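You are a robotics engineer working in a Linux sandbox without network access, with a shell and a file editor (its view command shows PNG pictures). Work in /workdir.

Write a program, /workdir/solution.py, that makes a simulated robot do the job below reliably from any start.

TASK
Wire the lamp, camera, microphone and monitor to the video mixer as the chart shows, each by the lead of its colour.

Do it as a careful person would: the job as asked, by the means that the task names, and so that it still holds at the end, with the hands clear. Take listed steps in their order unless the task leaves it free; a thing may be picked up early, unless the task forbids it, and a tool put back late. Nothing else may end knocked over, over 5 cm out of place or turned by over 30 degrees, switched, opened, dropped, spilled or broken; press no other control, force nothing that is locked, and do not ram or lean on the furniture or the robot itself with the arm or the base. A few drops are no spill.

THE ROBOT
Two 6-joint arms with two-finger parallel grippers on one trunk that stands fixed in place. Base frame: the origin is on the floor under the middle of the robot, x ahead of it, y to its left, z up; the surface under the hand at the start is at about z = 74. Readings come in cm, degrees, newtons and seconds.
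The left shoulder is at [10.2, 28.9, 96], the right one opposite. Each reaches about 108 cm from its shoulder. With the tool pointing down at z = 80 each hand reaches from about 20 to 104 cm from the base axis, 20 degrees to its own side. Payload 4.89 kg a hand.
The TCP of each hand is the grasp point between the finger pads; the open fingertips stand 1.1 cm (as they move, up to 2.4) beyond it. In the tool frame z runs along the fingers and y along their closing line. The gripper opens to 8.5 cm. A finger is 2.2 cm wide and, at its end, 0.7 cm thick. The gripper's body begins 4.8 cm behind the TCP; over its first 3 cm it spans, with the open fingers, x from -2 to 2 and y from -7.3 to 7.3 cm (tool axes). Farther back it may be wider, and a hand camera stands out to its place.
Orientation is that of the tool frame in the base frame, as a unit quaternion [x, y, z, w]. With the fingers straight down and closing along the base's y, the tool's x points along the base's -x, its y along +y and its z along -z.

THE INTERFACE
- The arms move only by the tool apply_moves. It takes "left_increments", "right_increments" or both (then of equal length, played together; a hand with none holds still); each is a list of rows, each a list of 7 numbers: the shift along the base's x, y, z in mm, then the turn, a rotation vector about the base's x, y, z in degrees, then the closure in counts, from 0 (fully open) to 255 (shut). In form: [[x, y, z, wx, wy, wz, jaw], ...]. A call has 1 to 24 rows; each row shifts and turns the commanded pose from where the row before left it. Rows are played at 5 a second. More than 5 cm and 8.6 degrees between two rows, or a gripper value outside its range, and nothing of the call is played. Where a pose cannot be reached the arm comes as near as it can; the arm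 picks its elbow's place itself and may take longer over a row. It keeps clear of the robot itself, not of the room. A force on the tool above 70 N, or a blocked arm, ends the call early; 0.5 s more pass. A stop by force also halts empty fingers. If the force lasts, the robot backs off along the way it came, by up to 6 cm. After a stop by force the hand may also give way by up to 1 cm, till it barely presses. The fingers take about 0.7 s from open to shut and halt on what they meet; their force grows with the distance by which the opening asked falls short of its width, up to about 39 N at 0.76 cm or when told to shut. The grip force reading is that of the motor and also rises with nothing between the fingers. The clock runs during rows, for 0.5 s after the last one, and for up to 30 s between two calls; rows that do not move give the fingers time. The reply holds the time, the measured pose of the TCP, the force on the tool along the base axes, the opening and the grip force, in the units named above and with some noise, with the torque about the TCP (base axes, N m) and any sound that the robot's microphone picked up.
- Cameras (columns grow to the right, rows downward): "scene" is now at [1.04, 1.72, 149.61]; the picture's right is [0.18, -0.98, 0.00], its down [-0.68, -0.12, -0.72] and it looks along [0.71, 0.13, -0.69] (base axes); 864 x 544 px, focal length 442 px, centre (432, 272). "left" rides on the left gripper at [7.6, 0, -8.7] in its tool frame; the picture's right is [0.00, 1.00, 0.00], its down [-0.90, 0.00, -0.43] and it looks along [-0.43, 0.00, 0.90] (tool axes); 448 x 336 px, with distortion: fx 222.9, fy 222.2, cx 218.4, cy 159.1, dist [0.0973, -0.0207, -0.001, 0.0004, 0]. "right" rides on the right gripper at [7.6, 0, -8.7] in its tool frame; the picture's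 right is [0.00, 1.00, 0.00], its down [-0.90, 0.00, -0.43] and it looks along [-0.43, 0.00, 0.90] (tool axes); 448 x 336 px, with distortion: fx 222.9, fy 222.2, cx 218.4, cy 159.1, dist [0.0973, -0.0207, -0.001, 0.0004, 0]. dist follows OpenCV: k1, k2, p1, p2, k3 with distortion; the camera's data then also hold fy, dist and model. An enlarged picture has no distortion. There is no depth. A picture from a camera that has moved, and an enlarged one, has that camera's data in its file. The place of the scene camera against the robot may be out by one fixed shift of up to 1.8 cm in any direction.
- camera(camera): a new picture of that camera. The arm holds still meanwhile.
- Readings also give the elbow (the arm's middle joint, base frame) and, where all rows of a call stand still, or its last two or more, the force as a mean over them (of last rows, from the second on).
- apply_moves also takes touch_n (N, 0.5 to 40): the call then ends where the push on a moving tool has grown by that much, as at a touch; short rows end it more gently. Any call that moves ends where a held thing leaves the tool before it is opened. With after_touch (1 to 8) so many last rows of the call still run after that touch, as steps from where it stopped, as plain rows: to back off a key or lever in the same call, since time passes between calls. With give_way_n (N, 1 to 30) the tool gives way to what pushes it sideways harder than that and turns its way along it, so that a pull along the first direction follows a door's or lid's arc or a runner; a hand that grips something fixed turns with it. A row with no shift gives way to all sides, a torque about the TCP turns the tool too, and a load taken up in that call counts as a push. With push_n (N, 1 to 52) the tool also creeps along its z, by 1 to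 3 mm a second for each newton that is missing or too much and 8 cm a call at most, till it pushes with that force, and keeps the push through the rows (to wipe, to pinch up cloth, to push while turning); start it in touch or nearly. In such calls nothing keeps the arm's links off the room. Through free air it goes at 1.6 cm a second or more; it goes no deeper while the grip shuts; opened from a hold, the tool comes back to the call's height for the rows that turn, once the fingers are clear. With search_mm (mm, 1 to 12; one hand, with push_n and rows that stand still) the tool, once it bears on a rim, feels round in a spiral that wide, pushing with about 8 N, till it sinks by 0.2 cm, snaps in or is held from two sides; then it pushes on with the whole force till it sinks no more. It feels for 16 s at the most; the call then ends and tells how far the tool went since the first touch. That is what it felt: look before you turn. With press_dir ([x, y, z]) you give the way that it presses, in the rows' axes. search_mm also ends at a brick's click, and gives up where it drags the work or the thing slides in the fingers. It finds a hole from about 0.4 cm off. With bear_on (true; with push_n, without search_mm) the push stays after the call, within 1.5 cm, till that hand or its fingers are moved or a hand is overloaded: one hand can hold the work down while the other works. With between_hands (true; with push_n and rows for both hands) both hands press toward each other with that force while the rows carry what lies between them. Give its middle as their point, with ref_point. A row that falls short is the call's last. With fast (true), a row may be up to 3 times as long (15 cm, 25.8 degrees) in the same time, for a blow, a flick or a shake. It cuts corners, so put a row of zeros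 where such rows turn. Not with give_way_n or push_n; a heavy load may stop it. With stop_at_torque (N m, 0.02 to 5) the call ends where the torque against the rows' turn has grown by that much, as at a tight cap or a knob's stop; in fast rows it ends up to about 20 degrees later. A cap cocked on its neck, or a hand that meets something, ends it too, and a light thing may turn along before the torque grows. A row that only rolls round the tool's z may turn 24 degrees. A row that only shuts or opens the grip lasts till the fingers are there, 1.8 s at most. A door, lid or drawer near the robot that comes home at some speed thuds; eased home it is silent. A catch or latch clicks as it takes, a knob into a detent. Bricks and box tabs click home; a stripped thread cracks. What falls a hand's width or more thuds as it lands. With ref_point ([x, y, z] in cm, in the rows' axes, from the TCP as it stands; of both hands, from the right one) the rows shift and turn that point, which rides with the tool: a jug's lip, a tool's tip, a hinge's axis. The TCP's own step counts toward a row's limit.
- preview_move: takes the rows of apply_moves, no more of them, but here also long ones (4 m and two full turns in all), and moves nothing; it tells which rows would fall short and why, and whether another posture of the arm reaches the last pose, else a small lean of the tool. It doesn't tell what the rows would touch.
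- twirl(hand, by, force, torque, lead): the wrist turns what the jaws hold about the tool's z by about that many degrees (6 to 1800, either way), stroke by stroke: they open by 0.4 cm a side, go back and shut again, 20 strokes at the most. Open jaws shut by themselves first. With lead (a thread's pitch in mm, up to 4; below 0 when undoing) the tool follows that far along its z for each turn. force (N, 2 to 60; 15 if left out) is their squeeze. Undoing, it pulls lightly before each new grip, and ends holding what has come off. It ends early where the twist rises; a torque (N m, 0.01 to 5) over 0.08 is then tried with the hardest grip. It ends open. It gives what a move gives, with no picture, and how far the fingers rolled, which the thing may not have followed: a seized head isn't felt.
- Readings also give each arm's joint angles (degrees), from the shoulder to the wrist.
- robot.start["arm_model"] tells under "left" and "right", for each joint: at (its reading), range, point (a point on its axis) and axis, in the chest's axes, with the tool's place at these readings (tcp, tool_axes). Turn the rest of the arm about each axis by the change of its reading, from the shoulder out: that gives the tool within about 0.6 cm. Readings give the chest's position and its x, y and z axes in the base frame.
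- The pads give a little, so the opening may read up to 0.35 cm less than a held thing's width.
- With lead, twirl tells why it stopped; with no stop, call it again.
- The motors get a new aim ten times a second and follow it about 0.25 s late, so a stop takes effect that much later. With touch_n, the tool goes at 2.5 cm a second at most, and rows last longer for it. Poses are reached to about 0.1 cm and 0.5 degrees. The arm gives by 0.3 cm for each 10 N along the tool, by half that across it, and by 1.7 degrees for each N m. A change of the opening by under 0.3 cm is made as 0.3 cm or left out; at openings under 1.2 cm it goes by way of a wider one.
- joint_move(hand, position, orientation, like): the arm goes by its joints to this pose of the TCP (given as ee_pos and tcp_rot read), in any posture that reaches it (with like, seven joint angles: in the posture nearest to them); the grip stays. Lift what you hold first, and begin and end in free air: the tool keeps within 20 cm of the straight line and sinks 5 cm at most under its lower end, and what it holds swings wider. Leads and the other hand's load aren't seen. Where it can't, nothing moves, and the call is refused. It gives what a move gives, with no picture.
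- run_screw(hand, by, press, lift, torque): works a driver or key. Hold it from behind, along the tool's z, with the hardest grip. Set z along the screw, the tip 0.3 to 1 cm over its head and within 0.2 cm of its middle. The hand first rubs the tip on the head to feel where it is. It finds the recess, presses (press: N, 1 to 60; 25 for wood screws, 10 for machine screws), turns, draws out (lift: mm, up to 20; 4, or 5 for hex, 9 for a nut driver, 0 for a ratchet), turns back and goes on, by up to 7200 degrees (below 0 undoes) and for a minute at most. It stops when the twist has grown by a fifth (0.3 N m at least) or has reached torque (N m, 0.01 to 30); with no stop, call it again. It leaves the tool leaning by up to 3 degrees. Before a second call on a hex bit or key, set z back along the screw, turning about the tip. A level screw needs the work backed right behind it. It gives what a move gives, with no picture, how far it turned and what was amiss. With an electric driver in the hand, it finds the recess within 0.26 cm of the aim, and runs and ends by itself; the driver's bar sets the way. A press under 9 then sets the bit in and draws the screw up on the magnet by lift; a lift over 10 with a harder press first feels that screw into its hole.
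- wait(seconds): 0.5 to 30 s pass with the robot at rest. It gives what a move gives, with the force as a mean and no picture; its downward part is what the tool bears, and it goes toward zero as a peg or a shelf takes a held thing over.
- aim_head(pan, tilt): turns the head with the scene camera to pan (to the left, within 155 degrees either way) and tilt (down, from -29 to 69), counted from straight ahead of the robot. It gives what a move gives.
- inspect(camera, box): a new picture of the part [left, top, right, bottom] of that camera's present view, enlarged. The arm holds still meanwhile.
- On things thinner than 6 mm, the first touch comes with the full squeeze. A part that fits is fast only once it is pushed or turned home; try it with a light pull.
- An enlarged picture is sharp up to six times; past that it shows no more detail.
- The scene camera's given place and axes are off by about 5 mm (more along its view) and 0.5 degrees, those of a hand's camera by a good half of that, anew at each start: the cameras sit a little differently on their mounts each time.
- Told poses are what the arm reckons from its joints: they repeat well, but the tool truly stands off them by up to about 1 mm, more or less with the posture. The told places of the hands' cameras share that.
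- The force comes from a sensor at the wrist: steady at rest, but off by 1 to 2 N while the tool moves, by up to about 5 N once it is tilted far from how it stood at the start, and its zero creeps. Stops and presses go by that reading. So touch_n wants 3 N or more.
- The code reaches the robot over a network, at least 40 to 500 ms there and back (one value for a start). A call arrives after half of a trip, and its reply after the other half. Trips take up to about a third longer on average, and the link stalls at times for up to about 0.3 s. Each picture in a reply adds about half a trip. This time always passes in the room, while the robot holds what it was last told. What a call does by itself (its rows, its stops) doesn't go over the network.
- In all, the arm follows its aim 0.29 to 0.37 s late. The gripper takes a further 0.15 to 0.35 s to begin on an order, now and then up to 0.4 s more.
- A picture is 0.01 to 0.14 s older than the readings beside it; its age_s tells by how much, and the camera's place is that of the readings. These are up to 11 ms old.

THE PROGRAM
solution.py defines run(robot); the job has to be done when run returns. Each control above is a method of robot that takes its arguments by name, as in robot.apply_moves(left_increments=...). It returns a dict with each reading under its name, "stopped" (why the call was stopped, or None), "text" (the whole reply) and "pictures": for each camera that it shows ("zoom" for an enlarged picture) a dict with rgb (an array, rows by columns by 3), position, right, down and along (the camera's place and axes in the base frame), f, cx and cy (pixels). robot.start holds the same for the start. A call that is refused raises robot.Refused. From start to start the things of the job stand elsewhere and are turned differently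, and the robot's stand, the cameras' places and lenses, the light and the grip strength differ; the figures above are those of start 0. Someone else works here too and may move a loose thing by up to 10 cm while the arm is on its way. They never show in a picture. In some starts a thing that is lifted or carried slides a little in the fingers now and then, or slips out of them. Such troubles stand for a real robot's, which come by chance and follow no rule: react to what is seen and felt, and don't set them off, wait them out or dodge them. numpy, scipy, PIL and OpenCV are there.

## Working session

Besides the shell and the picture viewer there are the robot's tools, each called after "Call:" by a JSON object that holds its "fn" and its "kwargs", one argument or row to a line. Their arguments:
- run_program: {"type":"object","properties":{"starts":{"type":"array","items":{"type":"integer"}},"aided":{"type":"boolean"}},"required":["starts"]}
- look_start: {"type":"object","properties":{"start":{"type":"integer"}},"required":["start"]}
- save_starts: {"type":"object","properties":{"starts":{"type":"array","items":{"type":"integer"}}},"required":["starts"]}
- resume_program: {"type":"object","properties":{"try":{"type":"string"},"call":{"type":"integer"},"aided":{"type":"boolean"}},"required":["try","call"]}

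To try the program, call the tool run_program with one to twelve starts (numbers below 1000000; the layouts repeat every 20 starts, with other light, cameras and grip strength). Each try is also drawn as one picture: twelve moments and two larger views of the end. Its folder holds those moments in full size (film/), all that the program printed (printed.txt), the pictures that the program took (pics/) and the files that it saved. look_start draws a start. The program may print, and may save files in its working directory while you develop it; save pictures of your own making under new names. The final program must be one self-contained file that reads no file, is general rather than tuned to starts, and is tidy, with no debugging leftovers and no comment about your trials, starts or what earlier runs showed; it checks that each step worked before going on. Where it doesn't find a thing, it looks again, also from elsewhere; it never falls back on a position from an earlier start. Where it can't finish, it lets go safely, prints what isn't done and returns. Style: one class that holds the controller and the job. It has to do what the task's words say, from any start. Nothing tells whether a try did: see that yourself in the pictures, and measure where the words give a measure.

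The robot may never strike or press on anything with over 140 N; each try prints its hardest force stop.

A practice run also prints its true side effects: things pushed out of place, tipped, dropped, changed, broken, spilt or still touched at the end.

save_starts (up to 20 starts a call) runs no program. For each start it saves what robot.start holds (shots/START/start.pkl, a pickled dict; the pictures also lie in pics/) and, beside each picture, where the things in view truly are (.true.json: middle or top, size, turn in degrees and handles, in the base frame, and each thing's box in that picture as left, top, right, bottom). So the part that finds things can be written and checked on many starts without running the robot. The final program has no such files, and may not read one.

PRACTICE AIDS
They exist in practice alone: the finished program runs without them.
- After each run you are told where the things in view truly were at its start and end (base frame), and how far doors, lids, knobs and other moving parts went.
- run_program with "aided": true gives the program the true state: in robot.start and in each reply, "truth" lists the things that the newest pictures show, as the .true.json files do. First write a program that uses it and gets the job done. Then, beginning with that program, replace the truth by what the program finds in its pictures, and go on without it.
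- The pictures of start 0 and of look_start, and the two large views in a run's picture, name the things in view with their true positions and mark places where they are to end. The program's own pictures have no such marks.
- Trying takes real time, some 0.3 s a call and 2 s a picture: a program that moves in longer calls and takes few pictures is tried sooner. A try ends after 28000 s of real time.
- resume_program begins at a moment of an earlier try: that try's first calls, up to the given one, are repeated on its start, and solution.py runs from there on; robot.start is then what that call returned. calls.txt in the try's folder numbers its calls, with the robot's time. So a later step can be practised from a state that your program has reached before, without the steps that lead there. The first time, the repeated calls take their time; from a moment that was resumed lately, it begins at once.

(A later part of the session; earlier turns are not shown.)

View /workdir/my/a.png

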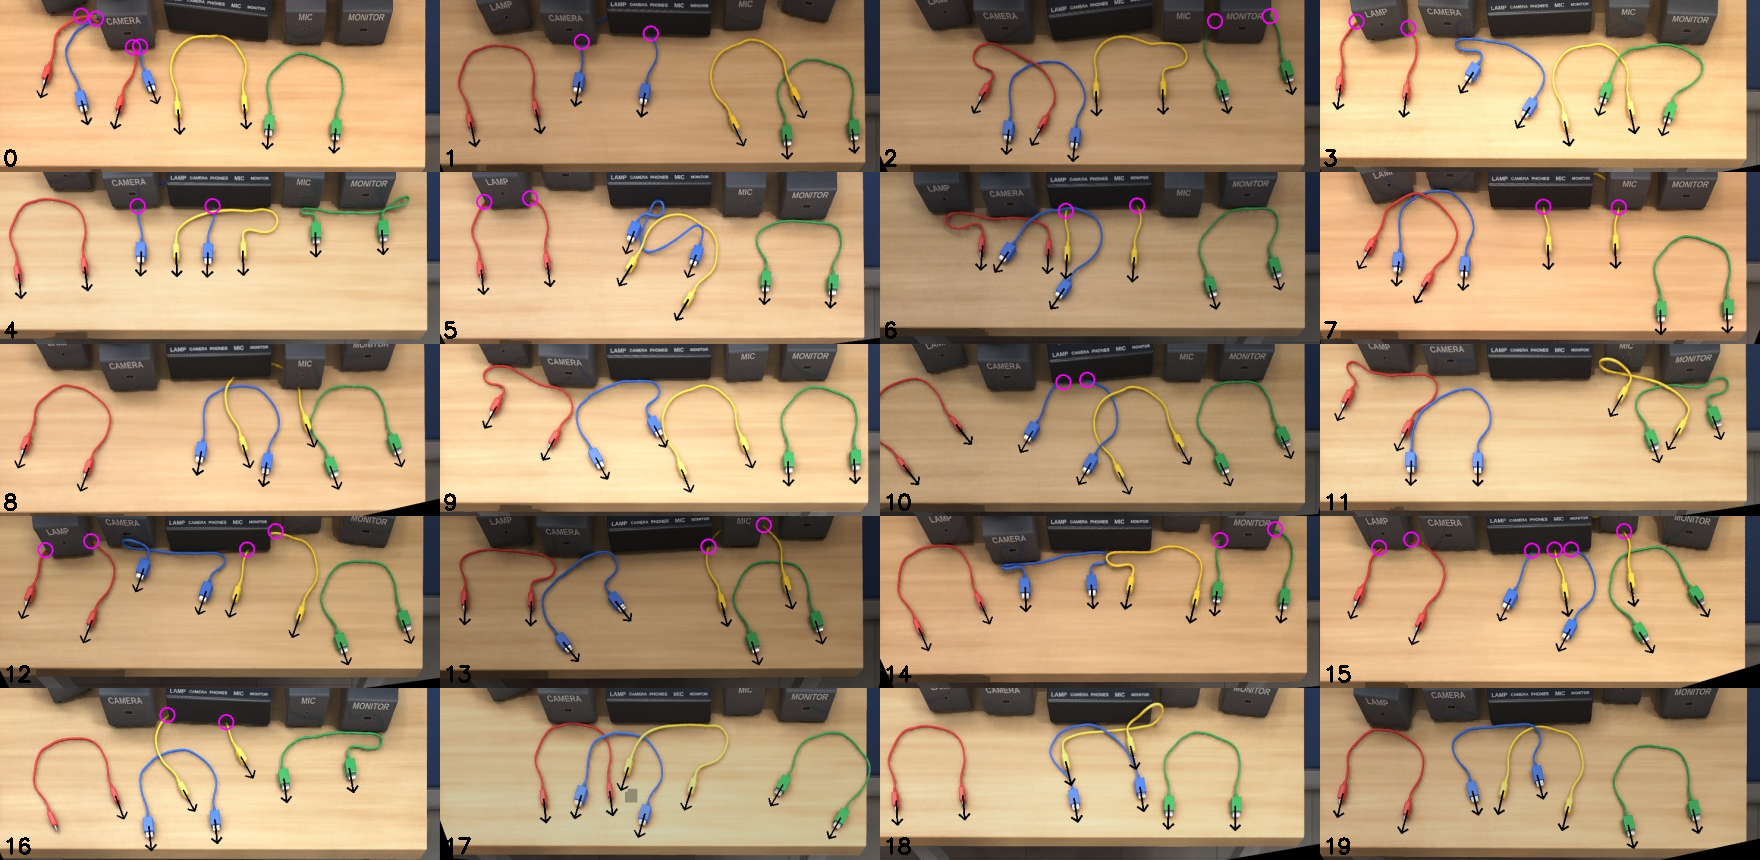

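```bash
cd /workdir && wc -l src/*.py && cat src/e_arm.py src/f_job.py
```

```text
   62 src/a_geometry.py
  183 src/b_plates.py
  113 src/c_solids.py
   48 src/d_kit.py
  133 src/e_arm.py
  486 src/f_job.py
  512 src/g_act.py
 1537 total
# ---------------------------------------------------------------- the arms
# A hand's pose is (x, y, z, yaw, lean, spin): the fingers point down, swung toward yaw by lean.
# Without spin the hand's camera is on the side away from yaw. Yaw and spin count on past a full turn.

SIDES = {"left": 1, "right": -1}
OTHER = {"left": "right", "right": "left"}
PARKED = {"left": np.array([38.0, 58, 103, 0, 0, 0]), "right": np.array([38.0, -56, 103, 0, 0, 0])}
FULL_OPENING, PAD_REACH, PAD_HALF_WIDTH = 8.5, 2.4, 1.1
STIFFNESS, OVER_CABLES = 33.0, 0.55

# A grip on a lying plug: the hand's camera is toward the tip or the cable, its body leans toward the cable,
# the fingers end floor above the table and are turned off the plug's line by skew. Roll is for plugging in.
Grip = namedtuple("Grip", "hand toward_tip lean floor skew roll", defaults=(0.15, 0, 0))


def tool_axes(pose):
    return about_z(pose[3]) @ about_y(-pose[4]) @ about_z(pose[5]) @ np.diag([-1.0, 1, -1])


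def shifted(pose, shift):
    return np.concatenate([pose[:3] + shift, pose[3:]])


def rolled(pose, angle):
    """A forward leaning pose, turned about the level line along its yaw."""
    axes = Rotation.from_rotvec(heading(pose[3]) * angle, degrees=True).as_matrix() @ tool_axes(pose)
    lean = np.degrees(np.arccos(-axes[2, 2]))
    return np.array([*pose[:3], bearing(axes[:, 2]), lean, -bearing(axes[2] * (-1, 1, 1))])


def tilted(pose, point, angle):
    """The pose with its lean changed by angle, about a point."""
    turned = pose + (0, 0, 0, 0, angle, 0)
    turned[:3] = point + tool_axes(turned) @ tool_axes(pose).T @ (pose[:3] - point)
    return turned


def jaw_counts(opening):
    return int(np.clip(round(253 - opening * 253 / FULL_OPENING), 0, 255)) if opening else 255


def stepped(poses, shift, turn):
    """The way from the first pose through the others, in steps of at most shift and turn."""
    for a, b in zip(poses, poses[1:]):
        yaw, lean, spin = (b - a)[3:]
        swing = abs(yaw + spin) + abs(spin) * np.radians(max(abs(a[4]), abs(b[4])))
        count = max(1, int(np.ceil(max(length((b - a)[:3]) / shift, np.hypot(swing, lean) / turn))))
        yield from (a + (b - a) * (k + 1) / count for k in range(count))


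@lru_cache(maxsize=None)
def hand_balls(opening):
    """Balls (x, y, z, radius) in the tool frame that cover the hand; the first four are the fingertips."""
    half = opening / 2
    tips = [(x, side * (half + 0.3), 1.85 - half ** 2 / 14, 0.58) for x in (-0.55, 0.55) for side in (-1, 1)]
    sided = [(0, half + 0.6, -0.2, 1.1), (0, half + 1.0, -2.2, 1.7), (0, 3 + half / 2, -4.8, 2.1),
             *((x, 5.4 + half / 5, -6.3 - half / 2, 1.1) for x in (-0.6, 0.6)), (0, 3, -8, 2.3), (8.1, 1.1, -9.8, 2.4)]
    middle = [(0, 0, -6.5, 2.2), (-4.2, 0, -10, 2.2), *((0, 0, -z, 4.3) for z in (12, 16, 20)),
              (0, 0, -24, 5), (0, 0, -27, 4.5)]
    return np.array(tips + middle + sided + [(x, -y, z, r) for x, y, z, r in sided], float)


def arm_balls(hand, pose, opening):
    """Balls that cover the hand and forearm at a pose, and the wrist's roll; None where it is out of reach."""
    side, axes = SIDES[hand], tool_axes(pose)
    shoulder, wrist = np.array([6.0, 42.0 * side, 96.0]), pose[:3] - 24.21 * axes[:, 2]
    spread = length((wrist - shoulder)[:2])
    if spread < 22:
        return None
    ahead = heading(bearing(wrist - shoulder) + side * np.degrees(np.arcsin(13.39 / spread)))
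    across = np.cross(UP, ahead)
    if abs(axes[:, 2] @ across) > 0.9:
        return None
    link = unit(np.cross(axes[:, 2], across))
    knuckle = wrist - 10 * link + 12.7 * side * across
    out, rise = (knuckle - shoulder) @ ahead, (knuckle - shoulder)[2]
    span = np.hypot(out, rise)
    if not 22 < span < 80.8:
        return None
    raised = np.arctan2(rise, out) + np.arccos((span ** 2 + 42.5 ** 2 - 39.2 ** 2) / (2 * span * 42.5))
    elbow = shoulder + 42.5 * (np.cos(raised) * ahead + np.sin(raised) * UP)
    links = np.vstack([np.linspace(wrist - 10 * link, knuckle, 3), np.linspace(knuckle, elbow, 7)[1:]])
    balls = hand_balls(opening).copy()
    balls[:, :3] = balls[:, :3] @ axes.T + pose[:3]
    roll = np.degrees(np.arctan2(-axes[:, 0] @ np.cross(link, axes[:, 2]), -axes[:, 0] @ link))
    return np.vstack([balls, np.column_stack([links, np.full(len(links), 5.2)])]), roll


def unwound(hand, pose):
    """The same pose with its yaw counted so that the wrist stays within its range."""
    straight = bearing(pose[:2] - (6, 42 * SIDES[hand])) + 12 * SIDES[hand]
    arm = arm_balls(hand, pose, 0)
    turns = round((pose[3] + pose[5] - straight - (arm[1] if arm else 0)) / 360)
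    return pose - (0, 0, 0, 360 * turns, 0, 0)


def box_gap(balls, pose, boxes):
    local = ((balls[:, :3] - pose[:3]) @ about_z(pose[3]))[:, None]
    outside = np.maximum(np.maximum(boxes[:, 0] - local, local - boxes[:, 1]), 0)
    return np.min(length(outside) - balls[:, 3:])


def ball_gap(some, others):
    return np.min(length(some[:, None, :3] - others[:, :3]) - some[:, 3:] - others[:, 3])


def grip_play(grip):
    """By how much the fingers must open wider than the plug."""
    return 0.8 + 4.5 * np.sin(np.radians(grip.skew)) ** 2


def grip_pose(grip, plug, table):
    """The hand's pose with its fingertips on the middle of a plug."""
    yaw, lean = plug[3] + grip.skew, grip.lean - plug[4]
    c, s = np.cos(np.radians(lean)), np.sin(np.radians(lean))
    place = plug[:3] - PAD_REACH * s * heading(yaw)
    height = max(table, plug[2] - 0.8) + grip.floor + PAD_REACH * c + PAD_HALF_WIDTH * abs(s)
    if grip.toward_tip:
        yaw, lean = yaw + 180, -lean
    pose = unwound(grip.hand, np.array([*place[:2], height, yaw, lean, 0]))
    arm = arm_balls(grip.hand, pose, 0)
    if arm:
        pose[3] -= 1.1 * (arm[1] - np.clip(arm[1], -171, 171))
    return pose


def fingertip(pose, direction):
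    """From the TCP, the part of the shut fingers that lies farthest in a direction."""
    points = np.vstack([pad[pad[:, 2] > 0] for pad in pad_solids(0)]) + (0, 0, PAD_REACH - 1.15)
    points = points @ tool_axes(pose).T
    reach = points @ unit(direction)
    return points[reach > reach.max() - 0.05].mean(axis=0)

# ---------------------------------------------------------------- the job

class Wiring:
    """Looks at the table, does the next thing that is needed, and looks again, till all is plugged in."""

    GRID_CORNER, GRID_CELL, GRID_SIZE = np.array([110.0, 75.0]), 0.125, (1120, 640)
    LEAD_SPAN, DRAG_LIFT, PATIENCE, MOST_STEPS = 31.0, 1.8, 8, 50

    def __init__(self, robot):
        self.robot = robot
        self.reading = robot.start
        self.table = 74.0
        self.aim, self.commanded, self.opening, self.cameras, self.mounts = {}, {}, {}, {}, {}
        for hand in SIDES:
            position, axes = self.commanded[hand] = self.measured(hand)
            picture = robot.start["pictures"][hand]
            self.cameras[hand] = make_view(picture, (picture["position"] - position) @ axes, told_axes(picture) @ axes)
            self.mounts[hand] = np.eye(3), np.zeros(3)
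            self.aim[hand] = np.array([*position, 0, 0, 0])
            self.opening[hand] = FULL_OPENING
        picture = robot.start["pictures"]["scene"]
        self.cameras["scene"] = make_view(picture, picture["position"], told_axes(picture))
        self.scene_error = np.zeros(6)
        self.things = {thing.word: thing for thing in (CHART, MIXER, *DEVICES)}
        self.marks = {word: thing.marks for word, thing in self.things.items()}
        self.poses, self.colours, self.ports = {}, {}, {}
        self.leads, self.room = {}, None
        self.held = dict.fromkeys(SIDES)
        self.home, self.unpinned, self.awkward = {}, set(), set()
        self.setbacks, self.shifts, self.tugs, self.freeings = Counter(), Counter(), Counter(), Counter()
        self.sounds = []
        self.dice = np.random.default_rng(0)

    # ------------------------------------------------------------ moving

    def measured(self, hand):
        return (np.array(self.reading[hand + "_ee_pos"], float),
                Rotation.from_quat(self.reading[hand + "_tcp_rot"]).as_matrix())

    def force(self, hand):
        return np.array(self.reading[hand + "_force"], float)

    def move(self, hand, *poses, pace=4.0, rest=0, pressing=False, **options):
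        """Takes the hand through the poses; False if a touch ended the move. A pressing hand may fall short."""
        path = list(stepped([self.aim[hand], *poses], pace, 7.5))
        path += [path[-1] if path else self.aim[hand]] * rest
        for first in range(0, len(path), 24):
            part, rows = [self.aim[hand], *path[first:first + 24]], []
            position, axes = self.commanded[hand]
            for pose in part[1:]:
                turn = Rotation.from_matrix(tool_axes(pose) @ axes.T).as_rotvec(degrees=True)
                turn *= min(1, 8.5 / (length(turn) + 1e-9))
                shift = (pose[:3] - position) * min(1, 4.9 / (length(pose[:3] - position) + 1e-9))
                rows.append([*(shift * 10).tolist(), *turn.tolist(), jaw_counts(self.opening[hand])])
                position, axes = position + shift, Rotation.from_rotvec(turn, degrees=True).as_matrix() @ axes
            self.reading = self.robot.apply_moves(**{hand + "_increments": rows}, **options)
            self.sounds += [line for line in self.reading["text"].splitlines() if line.startswith("heard")]
            stopped = self.reading["stopped"]
            reached, reached_axes = self.commanded[hand] = self.measured(hand)
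            if stopped or (length(reached - position) > 1.5 and not pressing):
                self.aim[hand] = min(stepped(part, 0.05, 0.5), key=lambda p: length(p[:3] - reached)
                                     + 5 * np.linalg.norm(tool_axes(p) - reached_axes))
                if stopped and "as was asked" in stopped:
                    return False
                raise RuntimeError(stopped or f"the {hand} hand fell short")
            self.aim[hand] = part[-1]
            if pressing:
                self.commanded[hand] = position, axes
        return True

    def set_jaw(self, hand, opening):
        self.opening[hand] = opening
        self.move(hand, rest=2)
        return self.reading[hand + "_grip_width"]

    def obstacles(self):
        """The poses and boxes of the things and of the plugs that stand in them."""
        boxes = {word: list(self.things[word].boxes) for word in self.poses}
        for word, in_mixer in self.home:
            half, out, port = self.things[word].plug.width / 2, BODY_LENGTH + SLEEVE_LENGTH, self.ports[word]
            if in_mixer:
                boxes["MIXER"].append(((-0.6, -port - half, 0), (0.6, -port + half, out)))
            else:
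                boxes[word].append(((-out, -half, -0.6), (0, half, 0.6)))
        return [(self.poses[word], np.array(boxes[word])) for word in boxes]

    def clearance(self, hand, poses, opening, enough=-np.inf):
        """The least gap between the arm, with what it holds, and anything else on the way through the poses."""
        least, last_roll, obstacles = np.inf, None, self.obstacles()
        other = arm_balls(OTHER[hand], self.aim[OTHER[hand]], round(self.opening[OTHER[hand]]))
        for pose in (poses[0], *stepped(poses, 2.0, 12)):
            arm = arm_balls(hand, pose, round(opening))
            if arm is None or abs(arm[1]) > 173 or (last_roll is not None and abs(arm[1] - last_roll) > 90):
                return -np.inf
            balls, last_roll = arm
            if hold := self.held[hand]:
                load = pose[:3] + (hold.place + np.outer((0, 2), hold.axes[:, 0])) @ tool_axes(pose).T
                balls = np.vstack([balls, np.column_stack([load, (1.2, 0.9)])])
            least = min(least, np.min(balls[4:, 2] - balls[4:, 3]) - self.table,
                        *(box_gap(balls, *obstacle) for obstacle in obstacles),
                        ball_gap(balls, other[0]) - 2 if other else np.inf)
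            if least < enough:
                break
        return least

    def route(self, hand, start, goal, opening, heights):
        """Poses that lead clear of everything from start to goal, or None."""
        need = min(2.0, *(self.clearance(hand, [pose], opening) - 0.15 for pose in (start, goal)))
        if need == -np.inf:
            return None
        ways = []
        for height, first, second in product(heights, (0, 5, 11), (0, 5, 11)):
            a, b = (shifted(pose, (-back, 0, max(0, self.table + height - pose[2])))
                    for pose, back in ((start, first), (goal, second)))
            top, halfway = max(a[2], b[2]), (a[3:] + b[3:]) / 2
            for detour, corner in enumerate((a, [*a[:3], *b[3:]], [*b[:3], *a[3:]],
                                             [a[0], b[1], top, *halfway], [b[0], a[1], top, *halfway])):
                way = np.array([start, a, corner, b, goal])
                way = way[np.append(True, length(np.diff(way, axis=0)) > 1e-6)]
                ways.append((length(np.diff(way[:, :3], axis=0)).sum() + detour, len(ways), list(way)))
        for need, (_, _, way) in product(sorted({need, min(need, 0.4)}, reverse=True), sorted(ways)):
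            if self.clearance(hand, way, opening, need) >= need:
                return way[1:]
        return None

    def travel(self, hand, goal, opening=None, heights=(14, 20, 26)):
        """Takes an empty hand to goal, over the leads and around the things."""
        opening = self.opening[hand] if opening is None else opening
        way = self.route(hand, self.aim[hand], goal, max(opening, self.opening[hand]), heights)
        if way is None:
            raise RuntimeError(f"no clear way for the {hand} hand")
        self.opening[hand] = opening
        self.move(hand, *way, rest=1)

    def park(self, *hands):
        """Takes hands out of the scene camera's view; one that is hemmed in goes after the other."""
        hands = hands or sorted(SIDES, key=lambda hand: self.aim[hand][0])
        for excused, hand in product((RuntimeError, ()), hands):
            if length(self.aim[hand] - PARKED[hand]) > 0.1:
                with suppress(excused):
                    self.travel(hand, PARKED[hand], heights=(20, 26, 34))

    # ------------------------------------------------------------ looking

    def look(self, camera, point, span):
        """An enlarged view of about span across at point; a hand's view also holds itself in the tool frame."""
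        lens = self.cameras[camera]
        if camera in SIDES:
            point = (point - self.aim[camera][:3]) @ tool_axes(self.aim[camera])
        size = np.array(lens.white.shape[::-1])
        half = size / 2 * np.clip(span * lens.f / ((point - lens.position) @ lens.axes[2]) / size[0], 1 / 6, 0.95)
        middle = np.clip(project(lens, point), half, size - half)
< truncated lines 295-382 >
... if score > 0.27 and length(shift) < 2:
                self.mounts[hand] = turn, shift
                return
        raise RuntimeError(f"the {hand} camera does not show the fingers clearly")

    def close_views(self, hand, word):
        """Views of a thing's printed face from an empty hand, each from another place."""
        pose = self.poses[word]
        if word == "MIXER":
            stands = (-7, 0, 13, 0, 15), (-12, 0, 12, 0, 32), (-3, 0, 15, 0, 0), (-8, 5, 14, -25, 20)
        else:
            stands = ((-6, 0, 7, 0, 20), (-6, 2, 8, -15, 20), (-6, -2, 8, 15, 20), (-7, 4, 9, -25, 20),
                      (-7, -4, 9, 25, 20), (-10, 0, 10, 0, 25), (-14, 0, 15, 0, 25))
        for *offset, turn, lean in stands:
            stand = np.array([*(pose[:3] + about_z(pose[3]) @ offset), pose[3] + turn, lean, 0])
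            if self.clearance(hand, [stand], FULL_OPENING) > 2.5:
                self.travel(hand, stand, FULL_OPENING)
                yield self.look(hand, pose[:3], 26 if word == "MIXER" else 15)

    def sight(self, hand, word):
        """Measures a thing's pose from near by."""
        thing, marks = self.things[word], self.marks[word]
        for view in self.close_views(hand, word):
            guesses = [self.poses[word] + (0, 0, 0, turn) for turn in (0, -3, 3)]
            pose, likeness = find_face([view], thing, marks, guesses, 0.13, 3.5)
            if pose is not None:
                pose, likeness = fit_face([view], thing, marks, pose, 0.06)
                self.note('sight', word, pose, pose - self.poses[word], likeness)  #DEV
            if likeness > (0.45 if thing is MIXER else 0.6):
                self.poses[word] = pose
                return
        raise RuntimeError(f"the {word} is not where it was seen")

    def read_mixer(self, hand):
        """Reads the names of the mixer's ports; the spacing of its print gives the table's height."""
        words = [device.word for device in DEVICES]
        for view in self.close_views(hand, "MIXER"):
            pose, likeness = find_face([view], MIXER, MIXER.marks, [self.poses["MIXER"]], MIXER.cell, 5)
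            if likeness < 0.6:
                continue
            self.poses["MIXER"] = fit_face([view], MIXER, MIXER.marks, pose, 0.12, (1, 1, 1, 1))[0]
            places = self.read_words(view, "MIXER", port_label, words, PORT_PLACES, 0.07)
            if places:
                self.ports = dict(zip(words, places))
                marks = tuple(mark for device, place in zip(DEVICES, places)
                              for mark in (port_label(device.word, place), socket_mark(device.plug, place)))
                pose, likeness = fit_face([view], MIXER, marks, self.poses["MIXER"], 0.06, (1, 1, 1, 1))
                self.note('mixer', pose, likeness)  #DEV
                if likeness > 0.6:
                    self.marks["MIXER"], self.poses["MIXER"], self.table = marks, pose, pose[2] - MIXER.height
                    return
        raise RuntimeError("the mixer's ports are not legible")

    def get_bearings(self):
        """Finds everything, calibrates the hands' cameras, and brings the scene camera in line with them."""
        self.park()
        self.find_things()
        eye = self.cameras["scene"].position
        rays = {word: unit(pose[:3] - eye) for word, pose in self.poses.items() if word != "CHART"}
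        for hand in SIDES:
            self.calibrate_hand(hand)
            if not self.ports:
                self.read_mixer(hand)
            for device in sorted(DEVICES, key=lambda d: abs(self.poses[d.word][1])):
                if self.hands_for(self.poses[device.word])[0] == hand:
                    self.poses[device.word][2] = self.table + device.height
                    self.sight(hand, device.word)
            self.park(hand)

        def misfit(error):
            turn = Rotation.from_rotvec(error[3:], degrees=True).as_matrix()
            misses = [unit(self.poses[word][:3] - eye - error[:3]) - ray @ turn for word, ray in rays.items()]
            return np.concatenate([np.ravel(misses) / 0.001, error[:3] / 1.2, error[3:] / 0.5])

        self.scene_error = least_squares(misfit, np.zeros(6)).x
        self.note('scene', self.scene_error, misfit(self.scene_error))  #DEV

    # ------------------------------------------------------------ surveying the leads

    def cells(self, points):
        return (self.GRID_CORNER - np.asarray(points)[..., :2])[..., ::-1] / self.GRID_CELL

    def cell_value(self, grid, place):
        return ndimage.map_coordinates(grid, self.cells(place).T[::-1, None], order=0)[0]

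    def places(self, rows, columns):
        return self.GRID_CORNER - np.stack([rows, columns], axis=-1) * self.GRID_CELL

    def from_above(self, view, image):
        corner = np.append(self.GRID_CORNER, self.table + 0.3)
        return rectify(view, image, corner, -heading(90), -heading(0), self.GRID_SIZE, self.GRID_CELL,
                       cv2.BORDER_CONSTANT)

    def socket(self, word, in_mixer):
        """The place of a lead's socket, and the direction into it."""
        pose = self.poses["MIXER" if in_mixer else word]
        if in_mixer:
            return pose[:3] - heading(pose[3] + 90) * self.ports[word], -UP
        return pose[:3].copy(), heading(pose[3])

    def survey(self):
        """Updates where the things, the loose plugs and the cables are, and which plugs are still in."""
        self.park()
        row = np.array([self.poses[device.word] for device in DEVICES])
        views = [self.look("scene", np.array([row[:, 0].mean() - 7, y, self.table]), 68)
                 for y in (row[:, 1].max() - 10, row[:, 1].min() + 10)]
        for thing in (MIXER, *DEVICES):
            self.track(thing, views)
        wood = 0
        for view in views:
            r, g, b = np.moveaxis(view.rgb, -1, 0)
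            warmth = (r - b) / (r + 30)
            wood = np.maximum(wood, self.from_above(view, np.float32((warmth > 0.2) & (warmth < 0.55) & (g > 0.6 * r)
                                                                     & (r > 0.5 * np.percentile(r, 80)))))
        self.leads = {word: Record(map=self.lead_map(views, colour)) for word, colour in self.colours.items()}
        cables = np.max([lead.map for lead in self.leads.values()], axis=0)
        wood = cv2.morphologyEx(np.uint8(np.maximum(wood, cables) > 0.5), cv2.MORPH_CLOSE, np.ones((15, 15)))
        parts, _ = ndimage.label(cv2.morphologyEx(wood, cv2.MORPH_OPEN, np.ones((15, 15))))
        self.room = ndimage.distance_transform_edt(parts == 1 + np.argmax(np.bincount(parts.ravel(), minlength=2)[1:]))
        self.room *= self.GRID_CELL
        for word, lead in self.leads.items():
            lead.others = np.max([other.map for other in self.leads.values() if other is not lead], axis=0)
            lead.clear = ndimage.distance_transform_edt(lead.others < 0.4) * self.GRID_CELL
            seated = self.seated_plugs(word, views)
            lead.plugs = self.loose_plugs(word, views, seated)
            lead.uncovered = self.uncovered_lengths(lead)
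            lead.pinned_by = [] if word in self.unpinned or len(seated) == 2 else self.pinning_things(word, seated)
            self.note('lead', word, lead.plugs, lead.uncovered, lead.pinned_by)  #DEV
        self.dump(views)  #DEV

    def track(self, thing, views):
        """Follows a thing that has been pushed or moved."""
        pose, marks = self.poses[thing.word], self.marks[thing.word]
        likeness, place, view = max(((*match_marks(v, thing, marks, pose, 0.13, 1.0), v) for v in views),
                                    key=lambda found: found[0])
        if likeness < 0.55:
            self.search(thing.word, views, pose[0] + np.arange(-8, 9, 4), pose[1] + np.array([-7, 7]))
        elif length(place - pose[:3]) > 0.3:
            self.poses[thing.word] = np.append(slide_to_height(view, place, pose[2]), pose[3])
        if likeness < 0.6 or length(place - pose[:3]) > 0.3: self.note('track', thing.word, likeness, self.poses[thing.word] - pose)  #DEV

    def lead_map(self, views, colour):
        """A colour as seen from above, without patches too broad to be a lead."""
        seen = np.max([self.from_above(view, colour_map(view.rgb, colour)) for view in views], axis=0)
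        broad = cv2.erode(np.uint8(cv2.blur(seen, (5, 5)) > 0.25), disc(31))
        return seen * (cv2.dilate(broad, np.ones((43, 43))) == 0)

    def seated_plugs(self, word, views):
        """Checks that a lead's plugs still stand in their sockets; where those show in the view from above."""
        seated = []
        for in_mixer in (False, True):
            if seat := self.home.get((word, in_mixer)):
                place, inward = self.socket(word, in_mixer)
                seat.gap = self.seated_gap(word, in_mixer, most_central(views, place))
                if seat.gap is None:
                    del self.home[word, in_mixer]
                else:
                    seated.append(slide_to_height(views[0], place - inward * BODY_LENGTH / 2, self.table + 0.3))
        return seated

    def seated_gap(self, word, in_mixer, view):
        """By how much a plug stands proud of its socket, or None if it is gone. Other cables may hide its edges."""
        name, kind, colour = "MIXER" if in_mixer else word, self.things[word].plug, self.colours[word]
        face, _ = fit_face([view], self.things[name], self.marks[name][::2], self.poses[name], 0.1, (1, 1, 0, 0))
        place, inward = self.socket(word, in_mixer)
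        place += np.clip((face - self.poses[name])[:3], -0.4, 0.4)
        home = np.array([*(place - inward * BODY_LENGTH / 2), face[3], 90 * in_mixer])
        view = cropped(view, home[:3], 70)
        gaps = []
        for colours in ((colour,), COLOURS):
            fits = [fit_plug([view], colours, kind, shifted(home, -gap * inward), [[*0.2 * inward, 0, 0]], (3, 1.5))
                    for gap in (0, 0.6)]
            gaps.append((home - max(fits, key=lambda fit: fit[1])[0])[:3] @ inward)
        gap = np.clip(min(gaps), 0, kind.tip)
        inside = np.array(list(product(np.linspace(-1.3, 1.3, 7), np.linspace(-0.42, 0.42, 5) * kind.width, (-0.45, 0.45))))
        pixels = project(view, home[:3] - gap * inward + inside @ plug_axes(home).T)
        own, covered = (np.mean(sample(colour_map(view.rgb, *colours), pixels) > 0.3) for colours in ((colour,), COLOURS))
        if gap > 0.15 or own < 0.7: self.note('seated?', word, in_mixer, gaps, own, covered)  #DEV
        return gap if own > 0.35 and covered > 0.68 else None

    def loose_plugs(self, word, views, seated):
        """The poses of a lead's plugs that lie on the table."""
        lead, kind, found = self.leads[word], self.things[word].plug, []
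        bulk = cv2.GaussianBlur(lead.map, (0, 0), 0.6 / self.GRID_CELL)
        rows, columns = np.nonzero((bulk > 0.42) & (bulk == cv2.dilate(bulk, np.ones((21, 21)))))
        for k in np.argsort(-bulk[rows, columns])[:6 * (len(seated) < 2)]:
            place = np.append(self.places(rows[k], columns[k]), self.table + 0.3)
            if any(length(place - spot) < 2.5 for spot in seated) or self.depth_behind_fronts(place) > 6:
                continue
            view = most_central(views, place)
            place = slide_to_height(view, place, self.table + BODY_THICKNESS / 2)
            view = cropped(view, place, 70)
            star = np.array([[place + heading(a) * r for r in (1.2, 1.6, 2.0, -1.2, -1.6, -2.0)] for a in range(0, 180, 10)])
            axis = 10 * np.argmax(sample(colour_map(view.rgb, self.colours[word]), project(view, star)).sum(axis=1))
            turns = range(0, 360, 45 if kind is FLAT else 180)
            fits = [fit_plug([view], [self.colours[word]], kind, [*place, axis + turn, 0], (0.2, 0.2, 0, 10, 0), (3, 1.5))
                    for turn in turns]
            pose, score = max(fits, key=lambda fit: fit[1] + 0.15 * self.tail_evidence(view, word, fit[0]))
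            if score < 0.42: self.note('weak plug', word, pose, score)  #DEV
            if score > 0.27 and all(length(pose[:3] - other[:3]) > 1.1 for _, other in found):
                found.append((score, pose))
        return [pose for _, pose in sorted(found, key=lambda f: -f[0])[:2 - len(seated)]]

    def tail_evidence(self, view, word, plug):
        """How much more of the lead's colour there is at the cable's end of a plug than at its tip."""
        ends = plug[:3] + np.outer((-2.2, -2.6, -3.0, 2.2, 2.6, 3.0), heading(plug[3]))
        tint = sample(colour_map(view.rgb, self.colours[word]), project(view, ends))
        return tint[:3].mean() - tint[3:].mean()

    def depth_behind_fronts(self, place):
        """How far a place lies behind the front of the thing that is nearest to it sideways."""
        thing = min((MIXER, *DEVICES), key=lambda t: abs(self.poses[t.word][1] - place[1]) - t.boxes[0, 1, 1])
        return place[0] - self.poses[thing.word][0] - thing.boxes[0, 0, 0]

    def piece_at(self, parts, place):
        """The number of the labelled piece that fills most of a place's surroundings, or 0."""
        column, row = self.cells(place).astype(int)
        near = parts[max(0, row - 8):row + 9, max(0, column - 8):column + 9]
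        return np.argmax(np.bincount(near[near > 0], minlength=1))

    def uncovered_lengths(self, lead):
        """For each loose plug, about how much of its cable shows before something lies across it."""
        parts, _ = ndimage.label(lead.map > 0.35, np.ones((3, 3)))
        areas = np.bincount(parts[parts > 0], minlength=1) * self.GRID_CELL ** 2
        return [areas[self.piece_at(parts, plug)] / 0.78 - 7 for plug in lead.plugs]

    def pinning_things(self, word, seated):
        """The things that stand on a lead: they lie between where its cable vanishes and where it returns."""
        lead = self.leads[word]
        own = np.uint8(lead.map > 0.35)
        crossings = cv2.dilate(own, disc(29)) & cv2.dilate(np.uint8(lead.others > 0.35), disc(7))
        parts, _ = ndimage.label(cv2.dilate(own, disc(5)) | crossings)
        ends = [self.piece_at(parts, end) for end in (*lead.plugs, *seated)]
        pieces = set(ends) - {0}
        if len(pieces) < 2:
            if np.count_nonzero(ends) == 2:
                self.unpinned.add(word)
            return []
        cables = [self.places(*np.nonzero(own & (parts == piece))) for piece in pieces]
        lead.vanishing = np.array([cable[np.argmax(cable[:, 0])] for cable in cables])
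        pinning = []
        for thing in (MIXER, *DEVICES):
            pose, (low, high) = self.poses[thing.word], thing.boxes[0]
            depth, aside = ((lead.vanishing - pose[:2]) @ about_z(pose[3])[:2, :2] - (low[0], 0)).T
            if depth.max() > -0.8 and aside.min() < high[1] - 1.2 and aside.max() > low[1] + 1.2:
                pinning.append(thing.word)
        return pinning if min(map(self.depth_behind_fronts, lead.vanishing)) > -3 else []
```

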